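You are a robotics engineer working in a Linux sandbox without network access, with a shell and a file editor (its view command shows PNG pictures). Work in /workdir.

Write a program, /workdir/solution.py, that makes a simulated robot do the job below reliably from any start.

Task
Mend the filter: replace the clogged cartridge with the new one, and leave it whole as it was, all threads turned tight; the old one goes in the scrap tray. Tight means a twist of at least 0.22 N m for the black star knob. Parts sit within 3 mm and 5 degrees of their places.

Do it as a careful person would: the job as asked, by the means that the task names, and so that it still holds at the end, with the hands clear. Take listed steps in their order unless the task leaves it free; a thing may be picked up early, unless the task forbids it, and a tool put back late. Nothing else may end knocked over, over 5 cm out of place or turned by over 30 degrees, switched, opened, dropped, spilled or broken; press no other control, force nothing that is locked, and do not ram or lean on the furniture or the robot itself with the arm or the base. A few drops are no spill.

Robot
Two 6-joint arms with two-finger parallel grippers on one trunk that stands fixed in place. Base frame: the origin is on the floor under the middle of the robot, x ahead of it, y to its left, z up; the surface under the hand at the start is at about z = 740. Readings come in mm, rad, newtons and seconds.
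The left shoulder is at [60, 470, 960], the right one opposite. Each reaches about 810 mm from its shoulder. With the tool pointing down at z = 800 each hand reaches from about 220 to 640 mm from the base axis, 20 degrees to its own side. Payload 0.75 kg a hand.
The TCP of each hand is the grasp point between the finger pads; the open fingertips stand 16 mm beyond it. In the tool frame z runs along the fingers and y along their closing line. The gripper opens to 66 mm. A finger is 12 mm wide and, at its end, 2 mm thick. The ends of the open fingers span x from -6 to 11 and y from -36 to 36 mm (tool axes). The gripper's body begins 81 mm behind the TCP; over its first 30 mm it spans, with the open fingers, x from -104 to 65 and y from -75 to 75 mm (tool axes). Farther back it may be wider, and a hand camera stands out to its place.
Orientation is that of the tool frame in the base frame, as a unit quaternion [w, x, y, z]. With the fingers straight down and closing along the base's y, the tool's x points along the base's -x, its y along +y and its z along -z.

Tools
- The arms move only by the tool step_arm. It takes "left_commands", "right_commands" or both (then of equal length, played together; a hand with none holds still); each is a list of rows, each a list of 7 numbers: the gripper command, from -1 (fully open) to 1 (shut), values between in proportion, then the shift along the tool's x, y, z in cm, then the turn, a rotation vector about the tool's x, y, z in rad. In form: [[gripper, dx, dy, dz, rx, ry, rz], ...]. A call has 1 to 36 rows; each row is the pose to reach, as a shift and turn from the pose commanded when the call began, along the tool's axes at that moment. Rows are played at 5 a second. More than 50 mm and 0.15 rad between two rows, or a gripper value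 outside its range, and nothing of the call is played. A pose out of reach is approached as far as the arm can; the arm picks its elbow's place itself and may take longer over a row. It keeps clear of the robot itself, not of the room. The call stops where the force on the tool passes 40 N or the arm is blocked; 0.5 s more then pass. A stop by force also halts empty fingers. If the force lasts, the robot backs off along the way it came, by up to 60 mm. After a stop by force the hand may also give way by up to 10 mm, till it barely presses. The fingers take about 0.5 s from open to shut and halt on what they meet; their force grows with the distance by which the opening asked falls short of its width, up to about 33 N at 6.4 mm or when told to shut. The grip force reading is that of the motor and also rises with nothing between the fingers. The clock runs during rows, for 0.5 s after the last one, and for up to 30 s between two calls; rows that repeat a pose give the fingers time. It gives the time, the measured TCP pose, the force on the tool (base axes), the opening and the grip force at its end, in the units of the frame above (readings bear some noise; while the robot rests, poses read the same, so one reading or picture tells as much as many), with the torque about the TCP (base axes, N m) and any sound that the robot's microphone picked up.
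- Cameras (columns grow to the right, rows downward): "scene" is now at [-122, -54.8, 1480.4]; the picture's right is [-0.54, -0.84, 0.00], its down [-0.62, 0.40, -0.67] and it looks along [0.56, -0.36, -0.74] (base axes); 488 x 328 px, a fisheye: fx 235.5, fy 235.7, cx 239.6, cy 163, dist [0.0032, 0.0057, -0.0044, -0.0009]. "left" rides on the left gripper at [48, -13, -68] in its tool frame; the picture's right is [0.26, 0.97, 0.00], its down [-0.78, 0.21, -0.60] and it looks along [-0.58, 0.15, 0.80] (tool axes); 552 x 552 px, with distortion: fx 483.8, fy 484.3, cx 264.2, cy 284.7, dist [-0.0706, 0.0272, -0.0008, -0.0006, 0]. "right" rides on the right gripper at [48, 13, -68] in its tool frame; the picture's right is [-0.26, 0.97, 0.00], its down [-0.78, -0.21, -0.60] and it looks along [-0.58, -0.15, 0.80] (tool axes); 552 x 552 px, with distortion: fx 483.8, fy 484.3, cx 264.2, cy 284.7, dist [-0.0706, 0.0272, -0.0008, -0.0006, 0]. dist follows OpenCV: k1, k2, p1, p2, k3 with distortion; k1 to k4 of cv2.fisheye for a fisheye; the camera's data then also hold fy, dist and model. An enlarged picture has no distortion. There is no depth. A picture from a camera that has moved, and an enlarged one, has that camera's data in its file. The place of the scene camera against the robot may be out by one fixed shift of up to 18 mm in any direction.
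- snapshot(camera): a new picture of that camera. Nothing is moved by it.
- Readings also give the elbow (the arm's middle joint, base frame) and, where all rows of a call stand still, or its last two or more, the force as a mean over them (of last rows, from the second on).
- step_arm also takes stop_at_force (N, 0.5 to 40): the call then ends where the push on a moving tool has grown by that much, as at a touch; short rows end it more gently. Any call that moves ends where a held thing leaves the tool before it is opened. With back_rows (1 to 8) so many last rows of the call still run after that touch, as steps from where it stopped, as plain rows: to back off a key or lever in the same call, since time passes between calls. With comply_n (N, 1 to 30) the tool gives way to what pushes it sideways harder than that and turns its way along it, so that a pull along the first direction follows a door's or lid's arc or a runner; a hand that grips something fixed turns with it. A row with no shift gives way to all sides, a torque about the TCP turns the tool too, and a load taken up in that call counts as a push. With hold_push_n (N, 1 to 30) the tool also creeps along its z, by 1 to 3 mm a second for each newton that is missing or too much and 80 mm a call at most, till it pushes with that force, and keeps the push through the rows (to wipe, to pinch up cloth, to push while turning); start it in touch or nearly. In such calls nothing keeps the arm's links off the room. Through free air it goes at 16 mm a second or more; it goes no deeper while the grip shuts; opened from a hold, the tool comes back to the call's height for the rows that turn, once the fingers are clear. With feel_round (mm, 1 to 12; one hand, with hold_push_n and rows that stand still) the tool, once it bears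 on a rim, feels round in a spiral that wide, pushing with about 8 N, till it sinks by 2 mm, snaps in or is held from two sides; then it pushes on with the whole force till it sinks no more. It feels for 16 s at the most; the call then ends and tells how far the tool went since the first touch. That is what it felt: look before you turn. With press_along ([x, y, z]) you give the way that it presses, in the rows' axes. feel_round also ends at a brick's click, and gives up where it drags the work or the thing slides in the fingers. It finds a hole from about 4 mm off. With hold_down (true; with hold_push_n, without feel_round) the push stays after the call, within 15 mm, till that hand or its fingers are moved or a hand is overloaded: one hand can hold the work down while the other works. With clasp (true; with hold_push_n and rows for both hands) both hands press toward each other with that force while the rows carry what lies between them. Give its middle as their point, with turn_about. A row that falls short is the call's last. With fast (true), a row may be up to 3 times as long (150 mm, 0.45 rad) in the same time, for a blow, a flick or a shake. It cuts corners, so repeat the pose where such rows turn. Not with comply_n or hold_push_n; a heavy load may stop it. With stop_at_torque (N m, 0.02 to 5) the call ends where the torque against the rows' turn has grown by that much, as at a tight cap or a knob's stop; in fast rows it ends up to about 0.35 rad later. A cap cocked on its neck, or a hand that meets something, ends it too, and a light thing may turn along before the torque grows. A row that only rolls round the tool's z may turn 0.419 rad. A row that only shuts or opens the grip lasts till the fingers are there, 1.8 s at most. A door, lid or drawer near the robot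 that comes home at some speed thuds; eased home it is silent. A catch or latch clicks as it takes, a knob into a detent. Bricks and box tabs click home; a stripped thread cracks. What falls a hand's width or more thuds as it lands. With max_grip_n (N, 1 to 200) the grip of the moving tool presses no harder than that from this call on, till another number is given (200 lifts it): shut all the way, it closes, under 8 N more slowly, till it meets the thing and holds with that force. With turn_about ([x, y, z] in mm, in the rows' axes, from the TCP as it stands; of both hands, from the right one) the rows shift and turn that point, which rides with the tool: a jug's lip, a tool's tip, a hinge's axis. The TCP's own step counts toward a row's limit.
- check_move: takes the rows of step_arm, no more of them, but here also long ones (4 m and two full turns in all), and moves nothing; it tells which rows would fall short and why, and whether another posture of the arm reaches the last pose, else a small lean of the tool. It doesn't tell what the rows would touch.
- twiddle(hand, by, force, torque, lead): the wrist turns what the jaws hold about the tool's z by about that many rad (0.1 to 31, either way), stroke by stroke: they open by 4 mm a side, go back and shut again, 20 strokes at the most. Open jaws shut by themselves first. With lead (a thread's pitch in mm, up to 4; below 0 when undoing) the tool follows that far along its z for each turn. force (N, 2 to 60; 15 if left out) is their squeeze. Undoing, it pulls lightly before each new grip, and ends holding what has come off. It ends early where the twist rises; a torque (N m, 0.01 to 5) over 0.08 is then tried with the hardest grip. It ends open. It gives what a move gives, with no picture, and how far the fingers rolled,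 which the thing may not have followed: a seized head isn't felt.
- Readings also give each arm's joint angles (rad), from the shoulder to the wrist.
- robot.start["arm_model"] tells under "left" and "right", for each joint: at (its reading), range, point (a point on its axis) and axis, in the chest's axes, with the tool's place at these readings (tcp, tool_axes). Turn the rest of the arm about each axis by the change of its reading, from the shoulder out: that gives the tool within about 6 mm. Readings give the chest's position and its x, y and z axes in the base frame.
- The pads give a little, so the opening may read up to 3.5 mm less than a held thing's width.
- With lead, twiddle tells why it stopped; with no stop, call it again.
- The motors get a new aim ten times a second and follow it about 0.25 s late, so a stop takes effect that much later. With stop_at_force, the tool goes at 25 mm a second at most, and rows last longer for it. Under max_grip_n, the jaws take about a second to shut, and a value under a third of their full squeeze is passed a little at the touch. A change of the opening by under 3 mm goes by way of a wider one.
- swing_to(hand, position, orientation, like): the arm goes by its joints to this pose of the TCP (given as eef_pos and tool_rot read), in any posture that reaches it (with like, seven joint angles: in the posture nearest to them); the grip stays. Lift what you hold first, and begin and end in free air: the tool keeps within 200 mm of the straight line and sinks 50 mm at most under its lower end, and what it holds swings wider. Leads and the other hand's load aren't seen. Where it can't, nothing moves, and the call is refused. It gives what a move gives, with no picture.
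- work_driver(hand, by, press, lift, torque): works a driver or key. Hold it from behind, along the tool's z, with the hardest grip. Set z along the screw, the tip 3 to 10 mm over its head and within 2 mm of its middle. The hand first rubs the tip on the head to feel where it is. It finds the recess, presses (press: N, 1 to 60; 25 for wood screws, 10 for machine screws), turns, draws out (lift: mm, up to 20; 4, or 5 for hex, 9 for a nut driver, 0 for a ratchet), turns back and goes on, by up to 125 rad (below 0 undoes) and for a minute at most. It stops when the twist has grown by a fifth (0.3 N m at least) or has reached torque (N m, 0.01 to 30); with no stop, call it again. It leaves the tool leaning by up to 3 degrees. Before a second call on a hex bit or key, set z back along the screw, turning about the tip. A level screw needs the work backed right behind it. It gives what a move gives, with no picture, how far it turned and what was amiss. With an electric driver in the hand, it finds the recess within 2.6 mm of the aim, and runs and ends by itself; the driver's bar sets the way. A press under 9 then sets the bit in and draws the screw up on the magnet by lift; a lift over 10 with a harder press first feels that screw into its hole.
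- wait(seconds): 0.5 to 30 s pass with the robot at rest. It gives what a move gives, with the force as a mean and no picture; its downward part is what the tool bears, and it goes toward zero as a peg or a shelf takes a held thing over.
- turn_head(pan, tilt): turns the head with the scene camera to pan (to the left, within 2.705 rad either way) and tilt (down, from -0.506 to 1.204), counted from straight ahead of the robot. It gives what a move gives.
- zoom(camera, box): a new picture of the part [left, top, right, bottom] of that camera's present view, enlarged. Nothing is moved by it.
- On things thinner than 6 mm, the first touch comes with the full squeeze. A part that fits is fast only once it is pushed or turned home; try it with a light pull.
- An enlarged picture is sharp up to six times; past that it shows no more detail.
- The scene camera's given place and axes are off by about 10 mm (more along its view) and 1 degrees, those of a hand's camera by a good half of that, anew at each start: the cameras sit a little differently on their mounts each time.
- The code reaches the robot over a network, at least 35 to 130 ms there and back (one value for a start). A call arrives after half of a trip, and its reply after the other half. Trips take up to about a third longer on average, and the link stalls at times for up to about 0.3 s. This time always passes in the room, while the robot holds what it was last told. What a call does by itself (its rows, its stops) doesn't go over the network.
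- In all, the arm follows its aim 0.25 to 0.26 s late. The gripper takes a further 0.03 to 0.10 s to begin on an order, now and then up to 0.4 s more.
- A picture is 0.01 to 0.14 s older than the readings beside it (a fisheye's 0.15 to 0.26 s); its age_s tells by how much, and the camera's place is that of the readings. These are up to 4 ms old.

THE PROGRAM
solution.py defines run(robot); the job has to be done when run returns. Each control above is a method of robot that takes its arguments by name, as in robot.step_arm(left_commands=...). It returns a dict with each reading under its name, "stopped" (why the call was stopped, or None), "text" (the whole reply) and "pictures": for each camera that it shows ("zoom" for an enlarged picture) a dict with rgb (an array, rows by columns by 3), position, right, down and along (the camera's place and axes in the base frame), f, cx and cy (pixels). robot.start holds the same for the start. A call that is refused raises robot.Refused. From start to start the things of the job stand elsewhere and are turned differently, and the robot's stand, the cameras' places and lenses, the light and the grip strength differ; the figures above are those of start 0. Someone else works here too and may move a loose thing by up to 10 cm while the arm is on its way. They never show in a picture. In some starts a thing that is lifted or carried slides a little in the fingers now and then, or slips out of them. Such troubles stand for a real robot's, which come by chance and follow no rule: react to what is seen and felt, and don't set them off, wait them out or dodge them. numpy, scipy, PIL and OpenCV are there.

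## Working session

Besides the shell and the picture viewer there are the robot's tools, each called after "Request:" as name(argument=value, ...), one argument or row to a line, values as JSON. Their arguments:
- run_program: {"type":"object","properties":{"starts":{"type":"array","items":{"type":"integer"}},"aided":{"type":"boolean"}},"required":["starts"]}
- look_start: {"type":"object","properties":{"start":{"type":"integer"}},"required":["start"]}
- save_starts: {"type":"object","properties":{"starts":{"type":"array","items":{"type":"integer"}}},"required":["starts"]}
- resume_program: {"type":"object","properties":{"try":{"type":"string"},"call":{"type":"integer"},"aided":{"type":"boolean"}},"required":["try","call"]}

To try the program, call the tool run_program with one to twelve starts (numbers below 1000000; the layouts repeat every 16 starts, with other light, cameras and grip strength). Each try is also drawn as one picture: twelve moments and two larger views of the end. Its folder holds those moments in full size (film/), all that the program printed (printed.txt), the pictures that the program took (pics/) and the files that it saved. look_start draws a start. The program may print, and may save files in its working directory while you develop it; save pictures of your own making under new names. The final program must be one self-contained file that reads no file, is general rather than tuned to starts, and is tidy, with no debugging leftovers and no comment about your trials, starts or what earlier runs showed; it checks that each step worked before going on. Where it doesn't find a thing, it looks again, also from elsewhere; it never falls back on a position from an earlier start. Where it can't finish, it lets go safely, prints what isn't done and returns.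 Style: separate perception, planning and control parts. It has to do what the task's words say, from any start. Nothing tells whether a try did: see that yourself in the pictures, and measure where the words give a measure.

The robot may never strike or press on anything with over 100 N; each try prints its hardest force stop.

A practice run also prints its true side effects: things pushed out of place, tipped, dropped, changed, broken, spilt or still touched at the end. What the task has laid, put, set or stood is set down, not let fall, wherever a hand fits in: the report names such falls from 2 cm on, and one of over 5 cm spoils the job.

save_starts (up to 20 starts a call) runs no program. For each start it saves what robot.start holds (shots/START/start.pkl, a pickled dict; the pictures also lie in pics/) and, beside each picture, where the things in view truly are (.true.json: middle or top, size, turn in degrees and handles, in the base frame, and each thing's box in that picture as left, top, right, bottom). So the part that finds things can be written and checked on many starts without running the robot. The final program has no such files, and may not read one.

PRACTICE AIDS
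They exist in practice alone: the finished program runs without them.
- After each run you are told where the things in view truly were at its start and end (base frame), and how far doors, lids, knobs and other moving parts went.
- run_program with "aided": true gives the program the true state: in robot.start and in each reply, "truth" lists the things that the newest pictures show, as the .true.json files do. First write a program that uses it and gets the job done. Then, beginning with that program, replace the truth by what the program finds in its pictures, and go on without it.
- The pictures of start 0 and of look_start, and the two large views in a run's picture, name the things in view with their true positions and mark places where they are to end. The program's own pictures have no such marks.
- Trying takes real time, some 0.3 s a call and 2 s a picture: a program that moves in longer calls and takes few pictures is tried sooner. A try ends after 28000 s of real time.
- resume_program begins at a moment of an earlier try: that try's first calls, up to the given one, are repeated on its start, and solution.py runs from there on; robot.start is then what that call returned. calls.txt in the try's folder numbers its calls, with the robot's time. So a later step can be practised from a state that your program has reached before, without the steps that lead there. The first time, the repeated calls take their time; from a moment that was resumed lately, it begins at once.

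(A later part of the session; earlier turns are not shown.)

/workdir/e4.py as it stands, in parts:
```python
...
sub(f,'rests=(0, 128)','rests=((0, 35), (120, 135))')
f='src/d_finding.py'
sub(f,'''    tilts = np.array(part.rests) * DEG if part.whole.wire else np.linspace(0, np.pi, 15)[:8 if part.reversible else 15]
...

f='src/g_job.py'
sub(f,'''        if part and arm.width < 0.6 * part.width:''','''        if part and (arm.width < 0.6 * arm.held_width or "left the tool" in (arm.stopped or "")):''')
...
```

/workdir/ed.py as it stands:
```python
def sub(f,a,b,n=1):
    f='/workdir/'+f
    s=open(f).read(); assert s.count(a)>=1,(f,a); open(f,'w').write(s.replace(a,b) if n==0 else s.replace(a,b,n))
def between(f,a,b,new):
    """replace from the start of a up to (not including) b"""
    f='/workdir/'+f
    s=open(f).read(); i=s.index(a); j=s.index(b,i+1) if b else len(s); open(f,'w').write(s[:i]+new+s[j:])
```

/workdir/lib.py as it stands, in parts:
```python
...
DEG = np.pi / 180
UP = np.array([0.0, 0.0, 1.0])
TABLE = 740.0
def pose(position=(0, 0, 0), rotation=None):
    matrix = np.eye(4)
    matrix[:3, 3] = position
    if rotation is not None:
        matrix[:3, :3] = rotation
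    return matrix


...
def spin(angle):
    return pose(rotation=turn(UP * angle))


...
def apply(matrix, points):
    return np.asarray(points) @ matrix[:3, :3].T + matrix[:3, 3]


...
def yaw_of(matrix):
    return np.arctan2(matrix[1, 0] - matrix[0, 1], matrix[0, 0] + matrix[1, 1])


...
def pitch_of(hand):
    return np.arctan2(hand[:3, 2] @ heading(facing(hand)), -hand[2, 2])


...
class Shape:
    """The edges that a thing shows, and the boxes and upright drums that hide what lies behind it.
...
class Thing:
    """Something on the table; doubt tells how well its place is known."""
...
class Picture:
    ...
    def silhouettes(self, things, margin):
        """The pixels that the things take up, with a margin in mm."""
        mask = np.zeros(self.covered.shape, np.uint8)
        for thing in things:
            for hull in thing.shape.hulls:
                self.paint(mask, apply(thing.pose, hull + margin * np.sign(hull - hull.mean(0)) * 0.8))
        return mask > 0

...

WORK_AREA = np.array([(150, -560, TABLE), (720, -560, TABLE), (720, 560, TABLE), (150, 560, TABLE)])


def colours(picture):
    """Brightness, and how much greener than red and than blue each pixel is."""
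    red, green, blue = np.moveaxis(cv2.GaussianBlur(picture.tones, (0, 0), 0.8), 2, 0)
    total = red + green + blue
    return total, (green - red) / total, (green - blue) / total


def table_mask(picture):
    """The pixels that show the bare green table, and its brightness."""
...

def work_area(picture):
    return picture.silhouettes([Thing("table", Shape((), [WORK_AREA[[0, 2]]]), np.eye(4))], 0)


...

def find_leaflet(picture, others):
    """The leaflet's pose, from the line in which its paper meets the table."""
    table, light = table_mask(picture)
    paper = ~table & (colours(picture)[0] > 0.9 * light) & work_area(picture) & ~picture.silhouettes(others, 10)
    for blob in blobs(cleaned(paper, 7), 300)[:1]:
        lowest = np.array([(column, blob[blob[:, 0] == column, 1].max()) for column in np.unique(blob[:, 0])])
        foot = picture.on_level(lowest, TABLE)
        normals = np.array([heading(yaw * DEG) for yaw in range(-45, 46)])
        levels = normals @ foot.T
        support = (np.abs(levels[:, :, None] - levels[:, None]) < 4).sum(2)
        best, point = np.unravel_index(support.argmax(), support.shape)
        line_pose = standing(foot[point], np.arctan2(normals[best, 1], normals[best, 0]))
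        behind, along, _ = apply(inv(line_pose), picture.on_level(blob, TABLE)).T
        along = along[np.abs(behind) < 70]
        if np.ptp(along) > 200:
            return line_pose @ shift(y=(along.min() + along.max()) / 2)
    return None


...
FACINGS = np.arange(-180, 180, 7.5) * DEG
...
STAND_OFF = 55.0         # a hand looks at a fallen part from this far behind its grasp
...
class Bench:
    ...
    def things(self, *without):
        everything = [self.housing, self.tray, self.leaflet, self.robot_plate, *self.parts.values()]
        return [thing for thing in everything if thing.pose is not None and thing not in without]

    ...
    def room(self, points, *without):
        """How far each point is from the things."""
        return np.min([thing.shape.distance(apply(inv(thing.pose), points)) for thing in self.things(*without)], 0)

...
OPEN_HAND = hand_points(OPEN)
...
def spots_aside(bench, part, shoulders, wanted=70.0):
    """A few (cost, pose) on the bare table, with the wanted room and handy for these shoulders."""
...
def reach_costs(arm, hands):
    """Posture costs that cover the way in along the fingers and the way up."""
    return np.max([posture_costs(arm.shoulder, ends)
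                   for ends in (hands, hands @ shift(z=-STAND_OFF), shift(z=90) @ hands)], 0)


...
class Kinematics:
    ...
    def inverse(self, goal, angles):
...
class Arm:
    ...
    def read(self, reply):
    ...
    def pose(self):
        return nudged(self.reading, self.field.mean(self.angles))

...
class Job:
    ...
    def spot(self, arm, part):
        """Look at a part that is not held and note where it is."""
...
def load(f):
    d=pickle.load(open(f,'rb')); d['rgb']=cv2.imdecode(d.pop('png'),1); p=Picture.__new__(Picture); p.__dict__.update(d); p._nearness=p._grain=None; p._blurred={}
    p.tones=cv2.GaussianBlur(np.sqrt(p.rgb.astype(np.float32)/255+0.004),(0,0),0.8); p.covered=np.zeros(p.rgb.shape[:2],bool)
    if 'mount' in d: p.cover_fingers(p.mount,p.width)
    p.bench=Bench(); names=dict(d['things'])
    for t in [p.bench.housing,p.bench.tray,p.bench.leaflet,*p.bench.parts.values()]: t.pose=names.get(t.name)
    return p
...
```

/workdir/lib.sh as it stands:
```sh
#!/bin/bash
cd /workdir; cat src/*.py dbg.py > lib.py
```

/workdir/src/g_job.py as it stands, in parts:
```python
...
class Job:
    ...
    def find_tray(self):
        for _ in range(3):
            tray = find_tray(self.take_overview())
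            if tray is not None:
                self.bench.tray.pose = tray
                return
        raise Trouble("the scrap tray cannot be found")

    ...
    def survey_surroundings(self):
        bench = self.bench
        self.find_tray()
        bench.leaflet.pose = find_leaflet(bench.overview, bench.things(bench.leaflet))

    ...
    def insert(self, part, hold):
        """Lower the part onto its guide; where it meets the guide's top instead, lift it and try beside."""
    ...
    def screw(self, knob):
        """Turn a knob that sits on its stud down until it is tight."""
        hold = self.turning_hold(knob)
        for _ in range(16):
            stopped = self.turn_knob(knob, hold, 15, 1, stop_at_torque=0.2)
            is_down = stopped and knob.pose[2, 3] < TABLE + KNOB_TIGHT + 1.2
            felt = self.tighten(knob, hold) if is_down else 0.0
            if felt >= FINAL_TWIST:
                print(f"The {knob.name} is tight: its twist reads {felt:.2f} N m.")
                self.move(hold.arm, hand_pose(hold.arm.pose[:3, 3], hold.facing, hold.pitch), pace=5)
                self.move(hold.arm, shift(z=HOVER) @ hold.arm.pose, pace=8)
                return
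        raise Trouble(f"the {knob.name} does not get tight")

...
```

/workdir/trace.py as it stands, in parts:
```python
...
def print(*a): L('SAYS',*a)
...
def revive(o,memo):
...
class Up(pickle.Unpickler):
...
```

```bash
cd /workdir; ./lib.sh; export OMP_NUM_THREADS=1 OPENBLAS_NUM_THREADS=1; cat > t17.py <<'EOF'
from lib import *
for f in ('047_start45/p0015','047_start45/p0084','045_start109/p0015'):
    p=load('runs/%s.pkl'%f)
    for n,q in p.things:
        if n in('leaflet','scrap tray','housing'): print(f,n,q[:3,3],'%.1f'%(yaw_of(q)/DEG))
    print([ (t['name'],t.get('centre'),t.get('yaw')) for t in p.truth if 'leaf' in t['name']])
p=load('runs/047_start45/p0006.pkl'); q=load('runs/047_start45/p0015.pkl')
im=(255*(p.rgb[:,:,::-1]/255.)**0.7).astype(np.uint8)
m=p.silhouettes([q.bench.leaflet],0); im[m]=im[m]*0.6+np.array([0,0,100])
tm=table_mask(p)[0]; 
cv2.imwrite('/tmp/o.png',np.vstack([im,np.dstack([tm*255]*3).astype(np.uint8)]))
print(im.shape)
EOF
python t17.py; grep -l -i leaflet shots/*/*.true.json 2>/dev/null | wc -l; ls shots | tr '\n' ' '
```

```text
047_start45/p0015 housing [459.4  65.1 740. ] -0.2
047_start45/p0015 scrap tray [564.4 337.1 740. ] 0.2
047_start45/p0015 leaflet [251.6  81.4 740. ] 0.0
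[('leaflet', [812.0, 0.0, 873.0], -96.0)]
047_start45/p0084 housing [459.7  65.5 740. ] -0.3
047_start45/p0084 scrap tray [564.1 336.9 740. ] 0.2
047_start45/p0084 leaflet [249.8 132.7 740. ] 0.0
[('leaflet', [812.0, 0.0, 873.0], -96.0)]
045_start109/p0015 housing [454.4  63.1 740. ] -0.3
045_start109/p0015 scrap tray [531.7 318.9 740. ] -0.2
045_start109/p0015 leaflet [696.2 -41.4 740. ] -6.0
[('leaflet', [812.0, 0.0, 873.0], -96.0)]
(488, 488, 3)
0
0 1 10 11 12 13 14 15 2 3 4 5 6 7 8 9 
```

View /tmp/o.png

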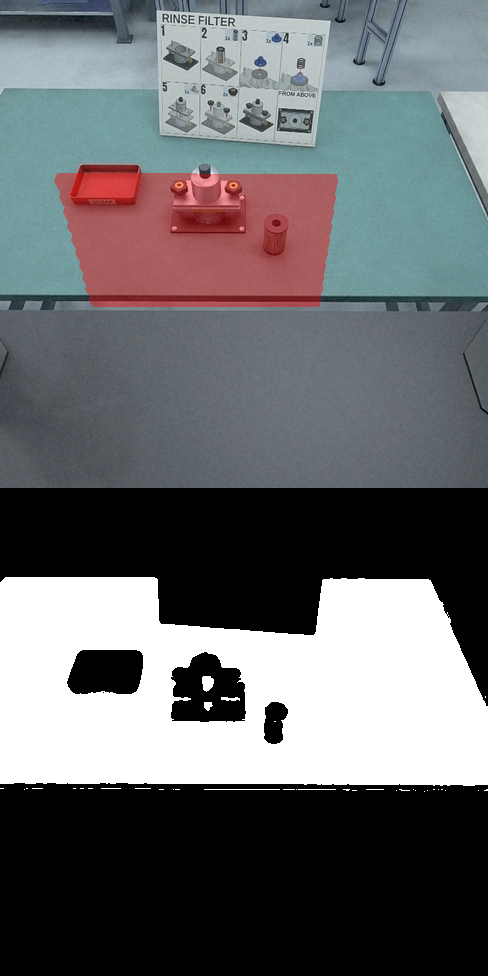

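```bash
cd /workdir; cat > /tmp/e5.py <<'EOF'
import sys; sys.path.insert(0,'/workdir')
from ed import *
d='src/d_finding.py'
sub(d,'''WORK_AREA = np.array([(150, -560, TABLE), (720, -560, TABLE), (720, 560, TABLE), (150, 560, TABLE)])


''','''
''')
sub(d,'''def work_area(picture):
    return picture.silhouettes([Thing("table", Shape((), [WORK_AREA[[0, 2]]]), np.eye(4))], 0)''',
'''def work_area(picture, near=150.0, far=720.0):
    """The pixels of the table's level from near to far ahead of the robot."""
    return picture.silhouettes([Thing("table", Shape((), [((near, -560, TABLE), (far, 560, TABLE))]), np.eye(4))], 0)''')
sub(d,'''def find_leaflet(picture, others):
    """The leaflet's pose, from the line in which its paper meets the table."""
    table, light = table_mask(picture)
    paper = ~table & (colours(picture)[0] > 0.9 * light) & work_area(picture) & ~picture.silhouettes(others, 10)
''','''def find_leaflet(picture, housing, others):
    """The pose of the leaflet behind the housing, from the line in which its paper meets the table."""
    table, light = table_mask(picture)
    area = work_area(picture, housing.pose[0, 3], housing.pose[0, 3] + 370) & ~picture.silhouettes(others, 10)
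    paper = ~table & (colours(picture)[0] > 0.9 * light) & area
''')
sub('src/g_job.py','find_leaflet(bench.overview, bench.things(bench.leaflet))','find_leaflet(bench.overview, bench.housing, bench.things(bench.leaflet))')
sub('src/g_job.py','''        for _ in range(16):
            stopped = self.turn_knob''','''        for _ in range(25):
            stopped = self.turn_knob''')
EOF
python /tmp/e5.py; sed -n 1,12p src/d_finding.py; ./lib.sh; export OMP_NUM_THREADS=1 OPENBLAS_NUM_THREADS=1; cat > t18.py <<'EOF'
from lib import *
import glob,re
truth={}
for r in sorted(glob.glob('runs/0[2-4]*_start*')):
    s=int(r.split('start')[1])
    if not glob.glob(r+'/p0006.pkl'): continue
    p=load(r+'/p0006.pkl')
    if p.rgb.shape[0]==552 or p.bench.housing.pose is None: continue
    b=p.bench
    t=[t for t in p.truth if t['name']=='leaflet']
    b.tray.pose=find_tray(p)
    q=find_leaflet(p,b.housing,b.things(b.leaflet))
    if q is None: print(r,s%16,'NONE',t and t[0]['centre']); continue
    m=apply(q,(96.5,0,133))-p.off
    print(r[5:],s%16,'rel',(q[:2,3]-b.housing.pose[:2,3]),'err',t and m-t[0]['centre'],t and '%.0f'%(yaw_of(q)/DEG-t[0]['yaw']-90))
EOF
python t18.py
```

```text
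# =====================================================================================
# Perception: finding things on the table
# =====================================================================================


def colours(picture):
    """Brightness, and how much greener than red and than blue each pixel is."""
    red, green, blue = np.moveaxis(cv2.GaussianBlur(picture.tones, (0, 0), 0.8), 2, 0)
    total = red + green + blue
    return total, (green - red) / total, (green - blue) / total

022_start2 2 rel [244.1  24.2] err [] []
022_start4 4 rel [184.7  41.7] err [] []
023_start0 0 rel [204.  -22.8] err [] []
023_start1 1 rel [179.5 111.8] err [] []
023_start11 11 rel [210.8 117.8] err [] []
023_start13 13 rel [253.3 -53.5] err [] []
023_start2 2 rel [242.7  25.2] err [] []
023_start3 3 rel [194.7 -99.6] err [] []
023_start4 4 rel [184.6  41.8] err [] []
023_start6 6 rel [ 112.6 -135.1] err [] []
025_start10 10 rel [190.1 138.7] err [] []
025_start12 12 rel [235.9 -99.6] err [] []
025_start14 14 rel [ 203.2 -168.1] err [] []
025_start15 15 rel [248.7 -62.9] err [] []
025_start16 0 rel [203.7 -22. ] err [] []
025_start20 4 rel [182.9  40.9] err [] []
025_start22 6 rel [ 117.2 -135. ] err [] []
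025_start29 13 rel [253.3 -50.6] err [] []
025_start5 5 rel [236.9 -68.4] err [] []
025_start7 7 rel [208. -85.] err [] []
025_start8 8 rel [ 201.1 -110.8] err [] []
025_start9 9 rel [262.8  -5.9] err [] []
026_start5 5 rel [235.4 -68.8] err [] []
027_start10 10 rel [190.1 138.7] err [] []
027_start12 12 rel [235.9 -99.4] err [] []
027_start14 14 rel [ 203.3 -168.1] err [] []
027_start15 15 rel [248.6 -62.9] err [] []
027_start16 0 rel [203.9 -22. ] err [] []
027_start19 3 rel [ 193.9 -108.3] err [] []
027_start20 4 rel [182.3  40.8] err [] []
027_start22 6 rel [ 116.2 -136.8] err [] []
027_start29 13 rel [253.3 -50.6] err [] []
027_start7 7 rel [208.5 -84.4] err [] []
027_start8 8 rel [ 200.3 -112. ] err [] []
027_start9 9 rel [262.8  -5.9] err [] []
034_start8 8 rel [ 198.9 -111. ] err [] []
035_start21 5 rel [233.9 -69.4] err [] []
035_start3 3 rel [194.7 -99.6] err [] []
035_start8 8 rel [ 199.5 -112.2] err [] []
036_start8 8 rel [ 200.6 -112.1] err [] []
042_start1 1 rel [179.5 111.8] err [] []
042_start11 11 rel [212.  118.1] err [] []
042_start2 2 rel [244.1  24.2] err [] []
042_start4 4 rel [184.6  41.8] err [] []
042_start5 5 rel [234.9 -68.4] err [] []
042_start6 6 rel [ 112.7 -135.2] err [] []
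045_start104 8 rel [ 196.4 -113.5] err [] []
045_start109 13 rel [252.4 -56.2] err [] []
047_start32 0 rel [204.1 -25.2] err [] []
047_start33 1 rel [182.2 109.4] err [] []
047_start34 2 rel [243.5  25.4] err [] []
047_start35 3 rel [ 193.3 -106. ] err [] []
047_start36 4 rel [182.8  39.4] err [] []
047_start39 7 rel [210.1 -81.7] err [] []
047_start41 9 rel [266.2  -8.5] err [] []
047_start42 10 rel [189.7 138.2] err [] []
047_start44 12 rel [237.8 -99.2] err [] []
047_start45 13 rel [254.7 -52.9] err [] []
047_start46 14 rel [ 195.7 -167.1] err [] []
047_start47 15 rel [250.5 -56.5] err [] []
```

```bash
cd /workdir; tail -32 runs/047_start44/log.txt | cut -c1-200 | head -22; ls runs/047_start44/*.st; head -30 t13.py
```

```text
 341  904    settle [ 0.3 -0.5 -0.6] err [0.3 0.5 0.9] tilt 2
 342  906    push 1.0 miss [-1.9 -1.6 -4.8] F [-1.4 -2.9 -1.7] err [0.1 1.3 0.2] tilt 3
 343  908    push 1.5 miss [-0.3  0.3  3.4] F [-3.6 -6.  -0.9] err [0.7 1.3 0.4] tilt 2
 347  913    loc 0.84/102/1 [ 0. -0. -0. -0. -0.  0.]
 347  913    spot spring 0.75/80/2 [374.3  21.6 105.6] hand [-1.4 -2.2 46.1] err [-0.   0.3  0.6] tilt 0
 347  913 STEP 10 fit the hood
 347  913   approach hood left cost 1.4 pitch -14 facing -60 -> [375.3  22.3 810. ] -166
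 350  922    spot hood 0.00/0/0 0.88/117/0 [303.7 378.1  -0.1] hand [ 2.   0.2 46.8] err [ 1.4  0.8 -0.1] tilt 0
 353  926    spot hood 0.00/0/0 0.76/80/0 [303.9 378.2   0.2] hand [ 1.6 -0.4  0.2] err [1.6 0.9 0.2] tilt 0
 355  930   grasped 23.2 err [1.6 0.9 0.2] tilt 0
 357  933 SAYS FAKE SWING hood true pitch -15 believed -0
 359  939    grip 0.18/100/13 0.72/74/8 [  2.5   0.   -3.2  -0.1 -14.5  -0. ] w 23.2 err [-0.6 -0.9  0.5] tilt 14
 359  939    loc 0.90/51/1 [-0.2 -0.2  0.  -0.   0.  -0. ]
 359  939 SAYS Trying again: the hood has swung in the fingers.
 360  942 FAILED 10 fit the hood Trouble('there is no place to put the hood down') 
 360  942 TRACE Traceback (most recent call last):
  File "solution.py", line 2414, in run
    try: JOB.persist(step,*args)
         ~~~~~~~~~~~^^^^^^^^^^^^
  File "solution.py", line 2196, in persist
    self.recover(mishaps[-1])
    ~~~~~~~~~~~~^^^^^^^^^^^^^
runs/047_start44/st00_0.st
runs/047_start44/st01_32.st
runs/047_start44/st02_102.st
runs/047_start44/st03_147.st
runs/047_start44/st04_177.st
runs/047_start44/st05_215.st
runs/047_start44/st06_233.st
runs/047_start44/st07_252.st
runs/047_start44/st08_294.st
runs/047_start44/st09_316.st
runs/047_start44/st10_347.st
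from lib import *
import json,sys,types
from multiprocessing import Pool
def mkarms():
    st=pickle.load(open('shots/0/start.pkl','rb')); return [Arm(types.SimpleNamespace(start=st),n) for n in SIDES]
def setup(s,arms):
    import os
    f='tmp/bench%d.pk'%s
    if not os.path.exists(f): pickle.dump([t.pose for t in setup0(s,arms).things()],open(f,'wb'))
    p=unkeep('runs/018_start%d/z.pkl'%s); P=pickle.load(open(f,'rb')); b=Bench()
    for t,w in zip([b.housing,b.tray,b.leaflet,b.robot_plate,*b.parts.values()],P): t.pose=w
    p.camera=b.housing.pose@inv(find_filter(p))@p.camera; b.overview=p; b.bare=table_mask(p)[0]
    return b
def setup0(s,arms):
    p=unkeep('runs/018_start%d/z.pkl'%s); T={t['name']:t for t in json.load(open('shots/%d/pics/000_scene.true.json'%s))['things'] if 'centre' in t}
    w=find_filter(p); F=standing(T['filter hood']['centre']); p.camera=F@inv(w)@p.camera
    b=Bench(); b.housing.pose=F; b.overview=p; b.bare=table_mask(p)[0]; b.tray.pose=find_tray(p)
    for k,q in b.parts.items(): q.pose=F@shift(0,q.aside,78 if q.aside else q.seat)
    b.parts['new'].pose=standing(T['cartridge']['centre']); b.leaflet.pose=find_leaflet(p,b.things())
    for k in('left knob','right knob','hood','spring','plate'):
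        q=b.parts[k]; q.pose=plan_carry(b,arms,q,lambda a:spots_aside(b,q,[a.shoulder])).target
    return b
def go(arm,*goals):
    here,ang=arm.pose,arm.angles; worst=0
    for g in goals:
        st=gap(g,here)
        for s in between(here,g,int(max(norm(st[:3])/30,norm(st[3:])/.125))+1):
            n=arm.angles_for(s,ang); worst=max(worst,np.abs(n-ang).max()); ang=n
        here=g
    arm.reading,arm.angles=here,ang
```

```bash
cd /workdir; cat trace.py | sed -n '/^class Pk/,/^STOP_AT/p' > /tmp/pk.txt; cat > t19.py <<'EOF'
from lib import *
SPY=None
exec(open('/tmp/pk.txt').read())
def state(f):
    _,_,_,job=Up(open(f,'rb')).load(); return revive(job,{})
if __name__=='__main__':
    job=state('runs/047_start44/st10_347.st'); b=job.bench; arm=job.arms[0]; part=b.parts['hood']
    p=load('runs/047_start44/p0359.pkl')
    arm.reading=p.hand; arm.angles=arm.kinematics.inverse(p.hand,arm.angles)
    arm.held=part; part.pose=p.bench.parts['hood'].pose; arm.grip=inv(arm.pose)@part.pose
    spots=spots_aside(b,part,[arm.shoulder],130)
    print([(round(c,1),s[:2,3]) for c,s in spots], pitch_of(inv(arm.grip))/DEG, arm.shoulder)
    hand=inv(arm.grip)
    hands=np.reshape([pose(spot[:3, 3]) @ spin(yaw) @ hand for _, spot in spots for yaw in FACINGS[::2]], (-1, 4, 4))
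    print(reach_costs(arm,hands).reshape(4,-1))
    swept = np.vstack([OPEN_HAND, OPEN_HAND - UP * STAND_OFF])
    print(np.array([b.room(apply(h,swept),part).min() for h in hands]).reshape(4,-1))
EOF
python t19.py
```

```text
[(np.float64(7.7), array([ 360., -380.])), (np.float64(7.9), array([ 420., -380.])), (np.float64(7.9), array([520., -40.])), (np.float64(8.0), array([ 520., -100.]))] -16.73898521629024 [ 55.9 467.4 958.1]
[[inf inf inf inf inf inf inf inf inf inf inf inf inf inf inf inf inf inf inf inf inf inf inf inf]
 [inf inf inf inf inf inf inf inf inf inf inf inf inf inf inf inf inf inf inf inf inf inf inf inf]
 [inf inf inf inf inf inf inf inf inf inf inf inf inf inf inf inf inf inf inf inf inf inf inf inf]
 [inf inf inf inf inf inf inf inf inf inf inf inf inf inf inf inf inf inf inf inf inf inf inf inf]]
[[106.1 102.8 103.9 109.  105.7  94.1  71.   57.   51.1  50.3  54.2  59.6  50.4  47.9  51.1  61.2  79.6 105.6 116.7 114.6 107.3 104.5 106.1 112.2]
 [156.  152.  136.5 125.5 127.5 135.  123.  104.4  94.2  92.7  99.9 111.9  99.6  95.9 100.7 113.9 135.1 162.9 170.5 167.1 158.7 146.3 138.3 147.1]
 [ -1.7  -9.1  -9.1  -7.7   7.6  29.   36.3   8.6  19.2  28.1  29.9  16.1  20.7  32.8  39.2  41.5  46.1  49.   32.8   6.2  -2.8 -12.4 -12.1  -2.4]
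 [ 10.7  -0.7  -3.    4.1  20.1  39.2  35.6  40.3  45.3  49.8  38.2  38.5  43.4  52.6  49.7  52.2  57.6  60.7  44.   18.7  -0.   -1.   -2.4   0.7]]
```

```bash
cd /workdir; ls; wc -l src/*.py; cat b.sh lib.sh ed.py; cat trace.py
```

```text
__pycache__
an1.py
an2.py
an3.py
an4.py
an5.py
an6.py
b.sh
cal1.py
cal2.py
cal3.py
cal4.py
cal5.py
cal6.py
cal7.py
dbg.py
drop1.py
drop2.py
drop3.py
drop4.py
drop5.py
drops.py
e1.py
e2.py
e3.py
e4.py
e5.py
ed.py
ex.py
fit1.py
fit2.py
fit3.py
fit4.py
keep
kin.py
lib.py
lib.sh
m1.py
m2.py
m3.py
mk.sh
mont.py
pics
pr.py
runs
shots
solution.py
src
start0
t1.py
t10.py
t11.py
t12.py
t13.py
t14.py
t15.py
t16.py
t17.py
t18.py
t19.py
t2.py
t3.py
t4.py
t5.py
t6.py
t7.py
t8.py
t9.py
tmp
trace.py
vis.py
   130 src/a_geom.py
   222 src/b_shapes.py
   296 src/c_vision.py
   250 src/d_finding.py
   445 src/e_plan.py
   335 src/f_arm.py
   584 src/g_job.py
  2262 total
#!/bin/bash
# src + debug + trace + optional extra text -> solution.py ; $2... = state files for resuming (the one matching robot.start is used)
cd /workdir; x="$1"; shift; (cat src/*.py dbg.py trace.py; echo "$x"; [ -n "$1" ] && python -c "import zlib,sys;print('ST=',repr([zlib.compress(open(f,'rb').read()) for f in sys.argv[1:]]))" "$@") > solution.py; python -m py_compile solution.py
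#!/bin/bash
cd /workdir; cat src/*.py dbg.py > lib.py
def sub(f,a,b,n=1):
    f='/workdir/'+f
    s=open(f).read(); assert s.count(a)>=1,(f,a); open(f,'w').write(s.replace(a,b) if n==0 else s.replace(a,b,n))
def between(f,a,b,new):
    """replace from the start of a up to (not including) b"""
    f='/workdir/'+f
    s=open(f).read(); i=s.index(a); j=s.index(b,i+1) if b else len(s); open(f,'w').write(s[:i]+new+s[j:])

# ---- tracing (development only)
class Spy:
    """counts calls, remembers the truth"""
    def __init__(s,r,n=0): s.r=r; s.start=r.start; s.Refused=r.Refused; s.n=n; s.truth={}; s.clock=0; s.last=[]
    def __getattr__(s,name):
        f=getattr(s.r,name)
        def g(**k):
            try: out=f(**k)
            finally: s.n+=1
            s.clock=out.get('clock',s.clock)
            if 'truth' in out: s.last=out['truth']
            if out.get('stopped'): L('   STOP',out['stopped'][:110])
            for l in out.get('text','').split('\n'):
                if any(w in l.lower() for w in('sound','thud','crack','click')): L('   HEARD',l[:150])
            return out
        return g
_print=print
def L(*a):
    with open('log.txt','a') as f: _print('%4d %4.0f'%(SPY.n,SPY.clock),*a,file=f)
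    if a[0] in('FAILED','DONE','   HEARD','SAYS'): _print(SPY.n,*a)
def print(*a): L('SAYS',*a)
TN={'clogged cartridge':'clogged cartridge','new cartridge':'cartridge','pressure plate':'pressure plate','spring':'filter spring','hood':'filter hood','left knob':'black star knob','right knob':'black star knob','scrap tray':'scrap tray'}
def terr(part):
    """estimate minus truth (frame offset removed by the filter's first place)"""
    c=[t for t in SPY.last if t['name']==TN.get(part.name) and 'centre' in t]
    if not c or part.pose is None: return ''
    m=apply(part.pose,UP*getattr(part,'height',30)/2)-OFF; t=min(c,key=lambda t:norm(m-t['centre']))
    return 'err %s tilt %s'%(m-t['centre'],t['tilt'])
OFF=np.zeros(3); JOB=None; FITS=[]
def wrapm(cls,name,after=None,before=None):
    f=getattr(cls,name)
    def g(self,*a,**k):
        if before: before(self,*a,**k)
        r=f(self,*a,**k)
        if after: after(r,self,*a,**k)
        return r
    setattr(cls,name,g)
_search=search
def search(*a,**k):
    f=_search(*a,**k); FITS.append(f); return f
def fs(): 
    s=' '.join('%.2f/%d/%.0f'%(f.share,f.count,f.surprise) for f in FITS[-2:]); FITS.clear(); return s
def save_pic(p,arm=None):
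    d={a:b for a,b in p.__dict__.items() if a not in('tones','_blurred','_nearness','_grain','rgb','covered')}
    d['things']=[(t.name,t.pose) for t in JOB.bench.things()]; d['truth']=SPY.last; d['png']=cv2.imencode('.jpg',p.rgb,[1,97])[1]; d['off']=OFF
    if arm: d.update(mount=arm.mount,width=arm.width,hand=arm.pose,held=arm.held and arm.held.name)
    pickle.dump(d,open('p%04d.pkl'%SPY.n,'wb'))
def _look(r,arm): global PIC,P0; PIC=r; P0=arm.pose
wrapm(Arm,'look',_look)
def _loc(r,arm,p,*a,**k):
    save_pic(p,arm)
    if r is not None or arm.held: L('   loc',fs(),gap(arm.pose,P0)*DD if r is not None else '-')
wrapm(Arm,'locate',_loc)
def _sg0(arm,p): global G0; G0=arm.grip
wrapm(Arm,'see_grip',lambda r,arm,p:L('   grip',fs(),adjoint(G0)@untwist(inv(G0)@arm.grip)*DD,'w',arm.width,terr(arm.held)),_sg0)
wrapm(Job,'spot',lambda r,j,arm,part:L('   spot',part.name,fs(),part.pose[:3,3]-[0,0,TABLE],'hand',(arm.pose[:3,3]-part.pose[:3,3]-UP*part.grip),terr(part)))
wrapm(Head,'view',lambda r,h,*a:save_pic(r))
wrapm(Job,'find',lambda r,j,t:L('  found',t.name,fs(),t.pose[:3,3],terr(t)))
wrapm(Job,'grasp',lambda r,j,arm,p,*a:L('  grasped',arm.width,terr(p)))
wrapm(Job,'examine',lambda r,j,p,pl:L('  examine',pl,'%.2f'%r[0],'' if r[1] is None else '%s tilt %.0f'%(apply(r[1],UP*p.height/2),tilt_of(r[1])/DEG)))
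wrapm(Job,'follow',lambda r,j,arm,p:L('   follow tilt %.0f'%(tilt_of(p.pose)/DEG),terr(p)))
wrapm(Job,'take_fallen',None,lambda j,p,h:L('  RIGHT',p.name,'tilt %.0f'%(tilt_of(p.pose)/DEG),h.arm.name,'cost %.1f pitch %.0f -> %.0f facing %.0f -> %.0f'%(h.cost,*[f(x)/DEG for f in (pitch_of,facing) for x in (h.pick,h.put)]),h.height,h.is_square,h.opening,h.put[:3,3],'to tilt %.0f'%(tilt_of(h.put@inv(h.pick)@p.pose)/DEG)))
wrapm(Job,'tighten',lambda r,j,k,h:L('  twist',r,[(t['yaw'],t['foot_top_z'][0]) for t in SPY.last if 'knob' in t['name']]))
def hs(h): return '%s cost %.1f pitch %.0f facing %.0f'%(h.arm.name,h.cost,h.pitch/DEG,h.facing/DEG)+('' if h.target is None else ' -> %s %.0f'%(h.target[:3,3],h.last_facing/DEG))
wrapm(Job,'approach',None,lambda j,p,h:L('  approach',p.name,hs(h)))
wrapm(Job,'set_down',None,lambda j,p,h:L('  set down',hs(h)))
def _mv(r,j,arm,*g,**k):
    if k.get('push'): L('   push',k['push'],'miss',gap(arm.pose,g[-1])[:3],'F',arm.force,arm.held and terr(arm.held))
wrapm(Job,'move',_mv)
def _st(r,arm,goal,tol,**k):
    if arm.held or norm(gap(arm.pose,goal)[:3])>2.5: L('   settle',gap(arm.pose,goal)[:3],arm.held and terr(arm.held))
wrapm(Arm,'settle',_st)
def _pf(r,j,where,seen):
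    global OFF
    t=[t for t in SPY.start.get('truth',[]) if t['name']=='filter hood']
    if t: OFF=(where[:3,3]-t[0]['centre'])*[1,1,0]
    L('  filter',where[:3,3],'yaw %.1f'%(yaw_of(where)/DEG),'off',OFF)
wrapm(Job,'place_filter',_pf)
_fm=find_mount
def find_mount(v,n):
    m,s=_fm(v,n); L('  mount %.2f'%s,untwist(inv(n)@m)*DD); return m,s
class Pk(pickle.Pickler):
    def persistent_id(s,o):
        if o is SPY: return 'robot'
        for n in 'HOUSING HOOD KNOB SPRING PLATE CARTRIDGE TRAY LEAFLET ROBOT_PLATE WHOLE_HOOD WHOLE_KNOB WHOLE_SPRING WHOLE_PLATE WHOLE_CARTRIDGE'.split():
            if o is globals()[n]: return n
    def reducer_override(s,o):
        if type(o).__name__ in('Job','Bench','Arm','Head','Thing','Part','Kinematics','ErrorField','Picture') and not isinstance(o,type):
            d=dict(o.__dict__); d.pop('reply',None)
            if 'tones' in d: d['tones']=d['_grain']=d['_nearness']=d['_blurred']=None; d['covered']=d['covered'][:1,:1]; d['rgb']=None
            if d.get('bare') is not None: d['bare']=np.packbits(d['bare'])
            return getattr,(__import__('types').SimpleNamespace(x=__import__('types').SimpleNamespace(_c=type(o).__name__)),'x'),d
        return NotImplemented
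def revive(o,memo):
    if type(o).__name__=='SimpleNamespace':
        if id(o) not in memo:
            c=globals()[o._c]; n=memo[id(o)]=c.__new__(c)
            n.__dict__.update({k:revive(v,memo) for k,v in o.__dict__.items() if k!='_c'})
            if o._c=='Picture': n.covered=np.zeros(n.size[::-1],bool)
            if o._c=='Bench' and n.bare is not None: n.bare=np.unpackbits(n.bare)[:n.overview.size.prod()].reshape(n.overview.size[::-1])>0
        return memo[id(o)]
    if isinstance(o,list): return [revive(v,memo) for v in o]
    if isinstance(o,dict): return {k:revive(v,memo) for k,v in o.items()}
    return o
class Up(pickle.Unpickler):
    def persistent_load(s,i): return SPY if i=='robot' else globals()[i]
STOP_AT=99
def run(robot):
    global SPY,JOB,OFF
    SPY=Spy(robot); first=0
    if 'ST' in globals():
        import io,zlib
        first,SPY.n,OFF,JOB=min((Up(io.BytesIO(zlib.decompress(s))).load() for s in ST),key=lambda e:sum(norm(a.reading[:3,3]-robot.start[a.name+'_eef_pos']) for a in e[3].arms)); JOB=revive(JOB,{})
        fresh=filter_parts()
        for k,p in JOB.bench.parts.items(): p.__dict__.update({a:b for a,b in fresh[k].__dict__.items() if a not in('pose','doubt') and True})
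        for a in JOB.arms: a.__dict__.setdefault('adrift',True); a.__dict__.setdefault('held_width',0); a.read(robot.start)
        JOB.__dict__.setdefault('stops',0)
        if 'patch' in globals(): patch(JOB)
    else: JOB=Job(SPY)
    steps=JOB.steps()
    for i,(name,step,args) in list(enumerate(steps))[first:STOP_AT]:
        Pk(open('st%02d_%d.st'%(i,SPY.n),'wb')).dump((i,SPY.n,OFF,JOB)); L('STEP',i,name)
        try: JOB.persist(step,*args)
        except Exception as e:
            L('FAILED',i,name,repr(e),fs()); L('TRACE',traceback.format_exc()); return
    L('DONE')
_ra=Arm.rows_along
def rows_along(self,start,path,openings,push=0.0):
    global LASTPATH
    LASTPATH=(start,path,push); return _ra(self,start,path,openings,push)
Arm.rows_along=rows_along
def _am(r,arm,*g,**k):
    start,path,push=LASTPATH
    with open('moves.pk','ab') as f: pickle.dump(dict(n=SPY.n,arm=arm.name,start=start,path=np.array(path[-4:]),rows=len(path),push=push,end=arm.angles,cmd=arm.kinematics.inverse(arm.command,arm.angles),held=arm.held and arm.held.name,F=arm.force,miss=gap(arm.pose,g[-1]),stopped=arm.stopped,leads=arm._leads(path[-1],push),J=arm.kinematics.forward(arm.angles)[1]),f)
wrapm(Arm,'move',_am)
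```

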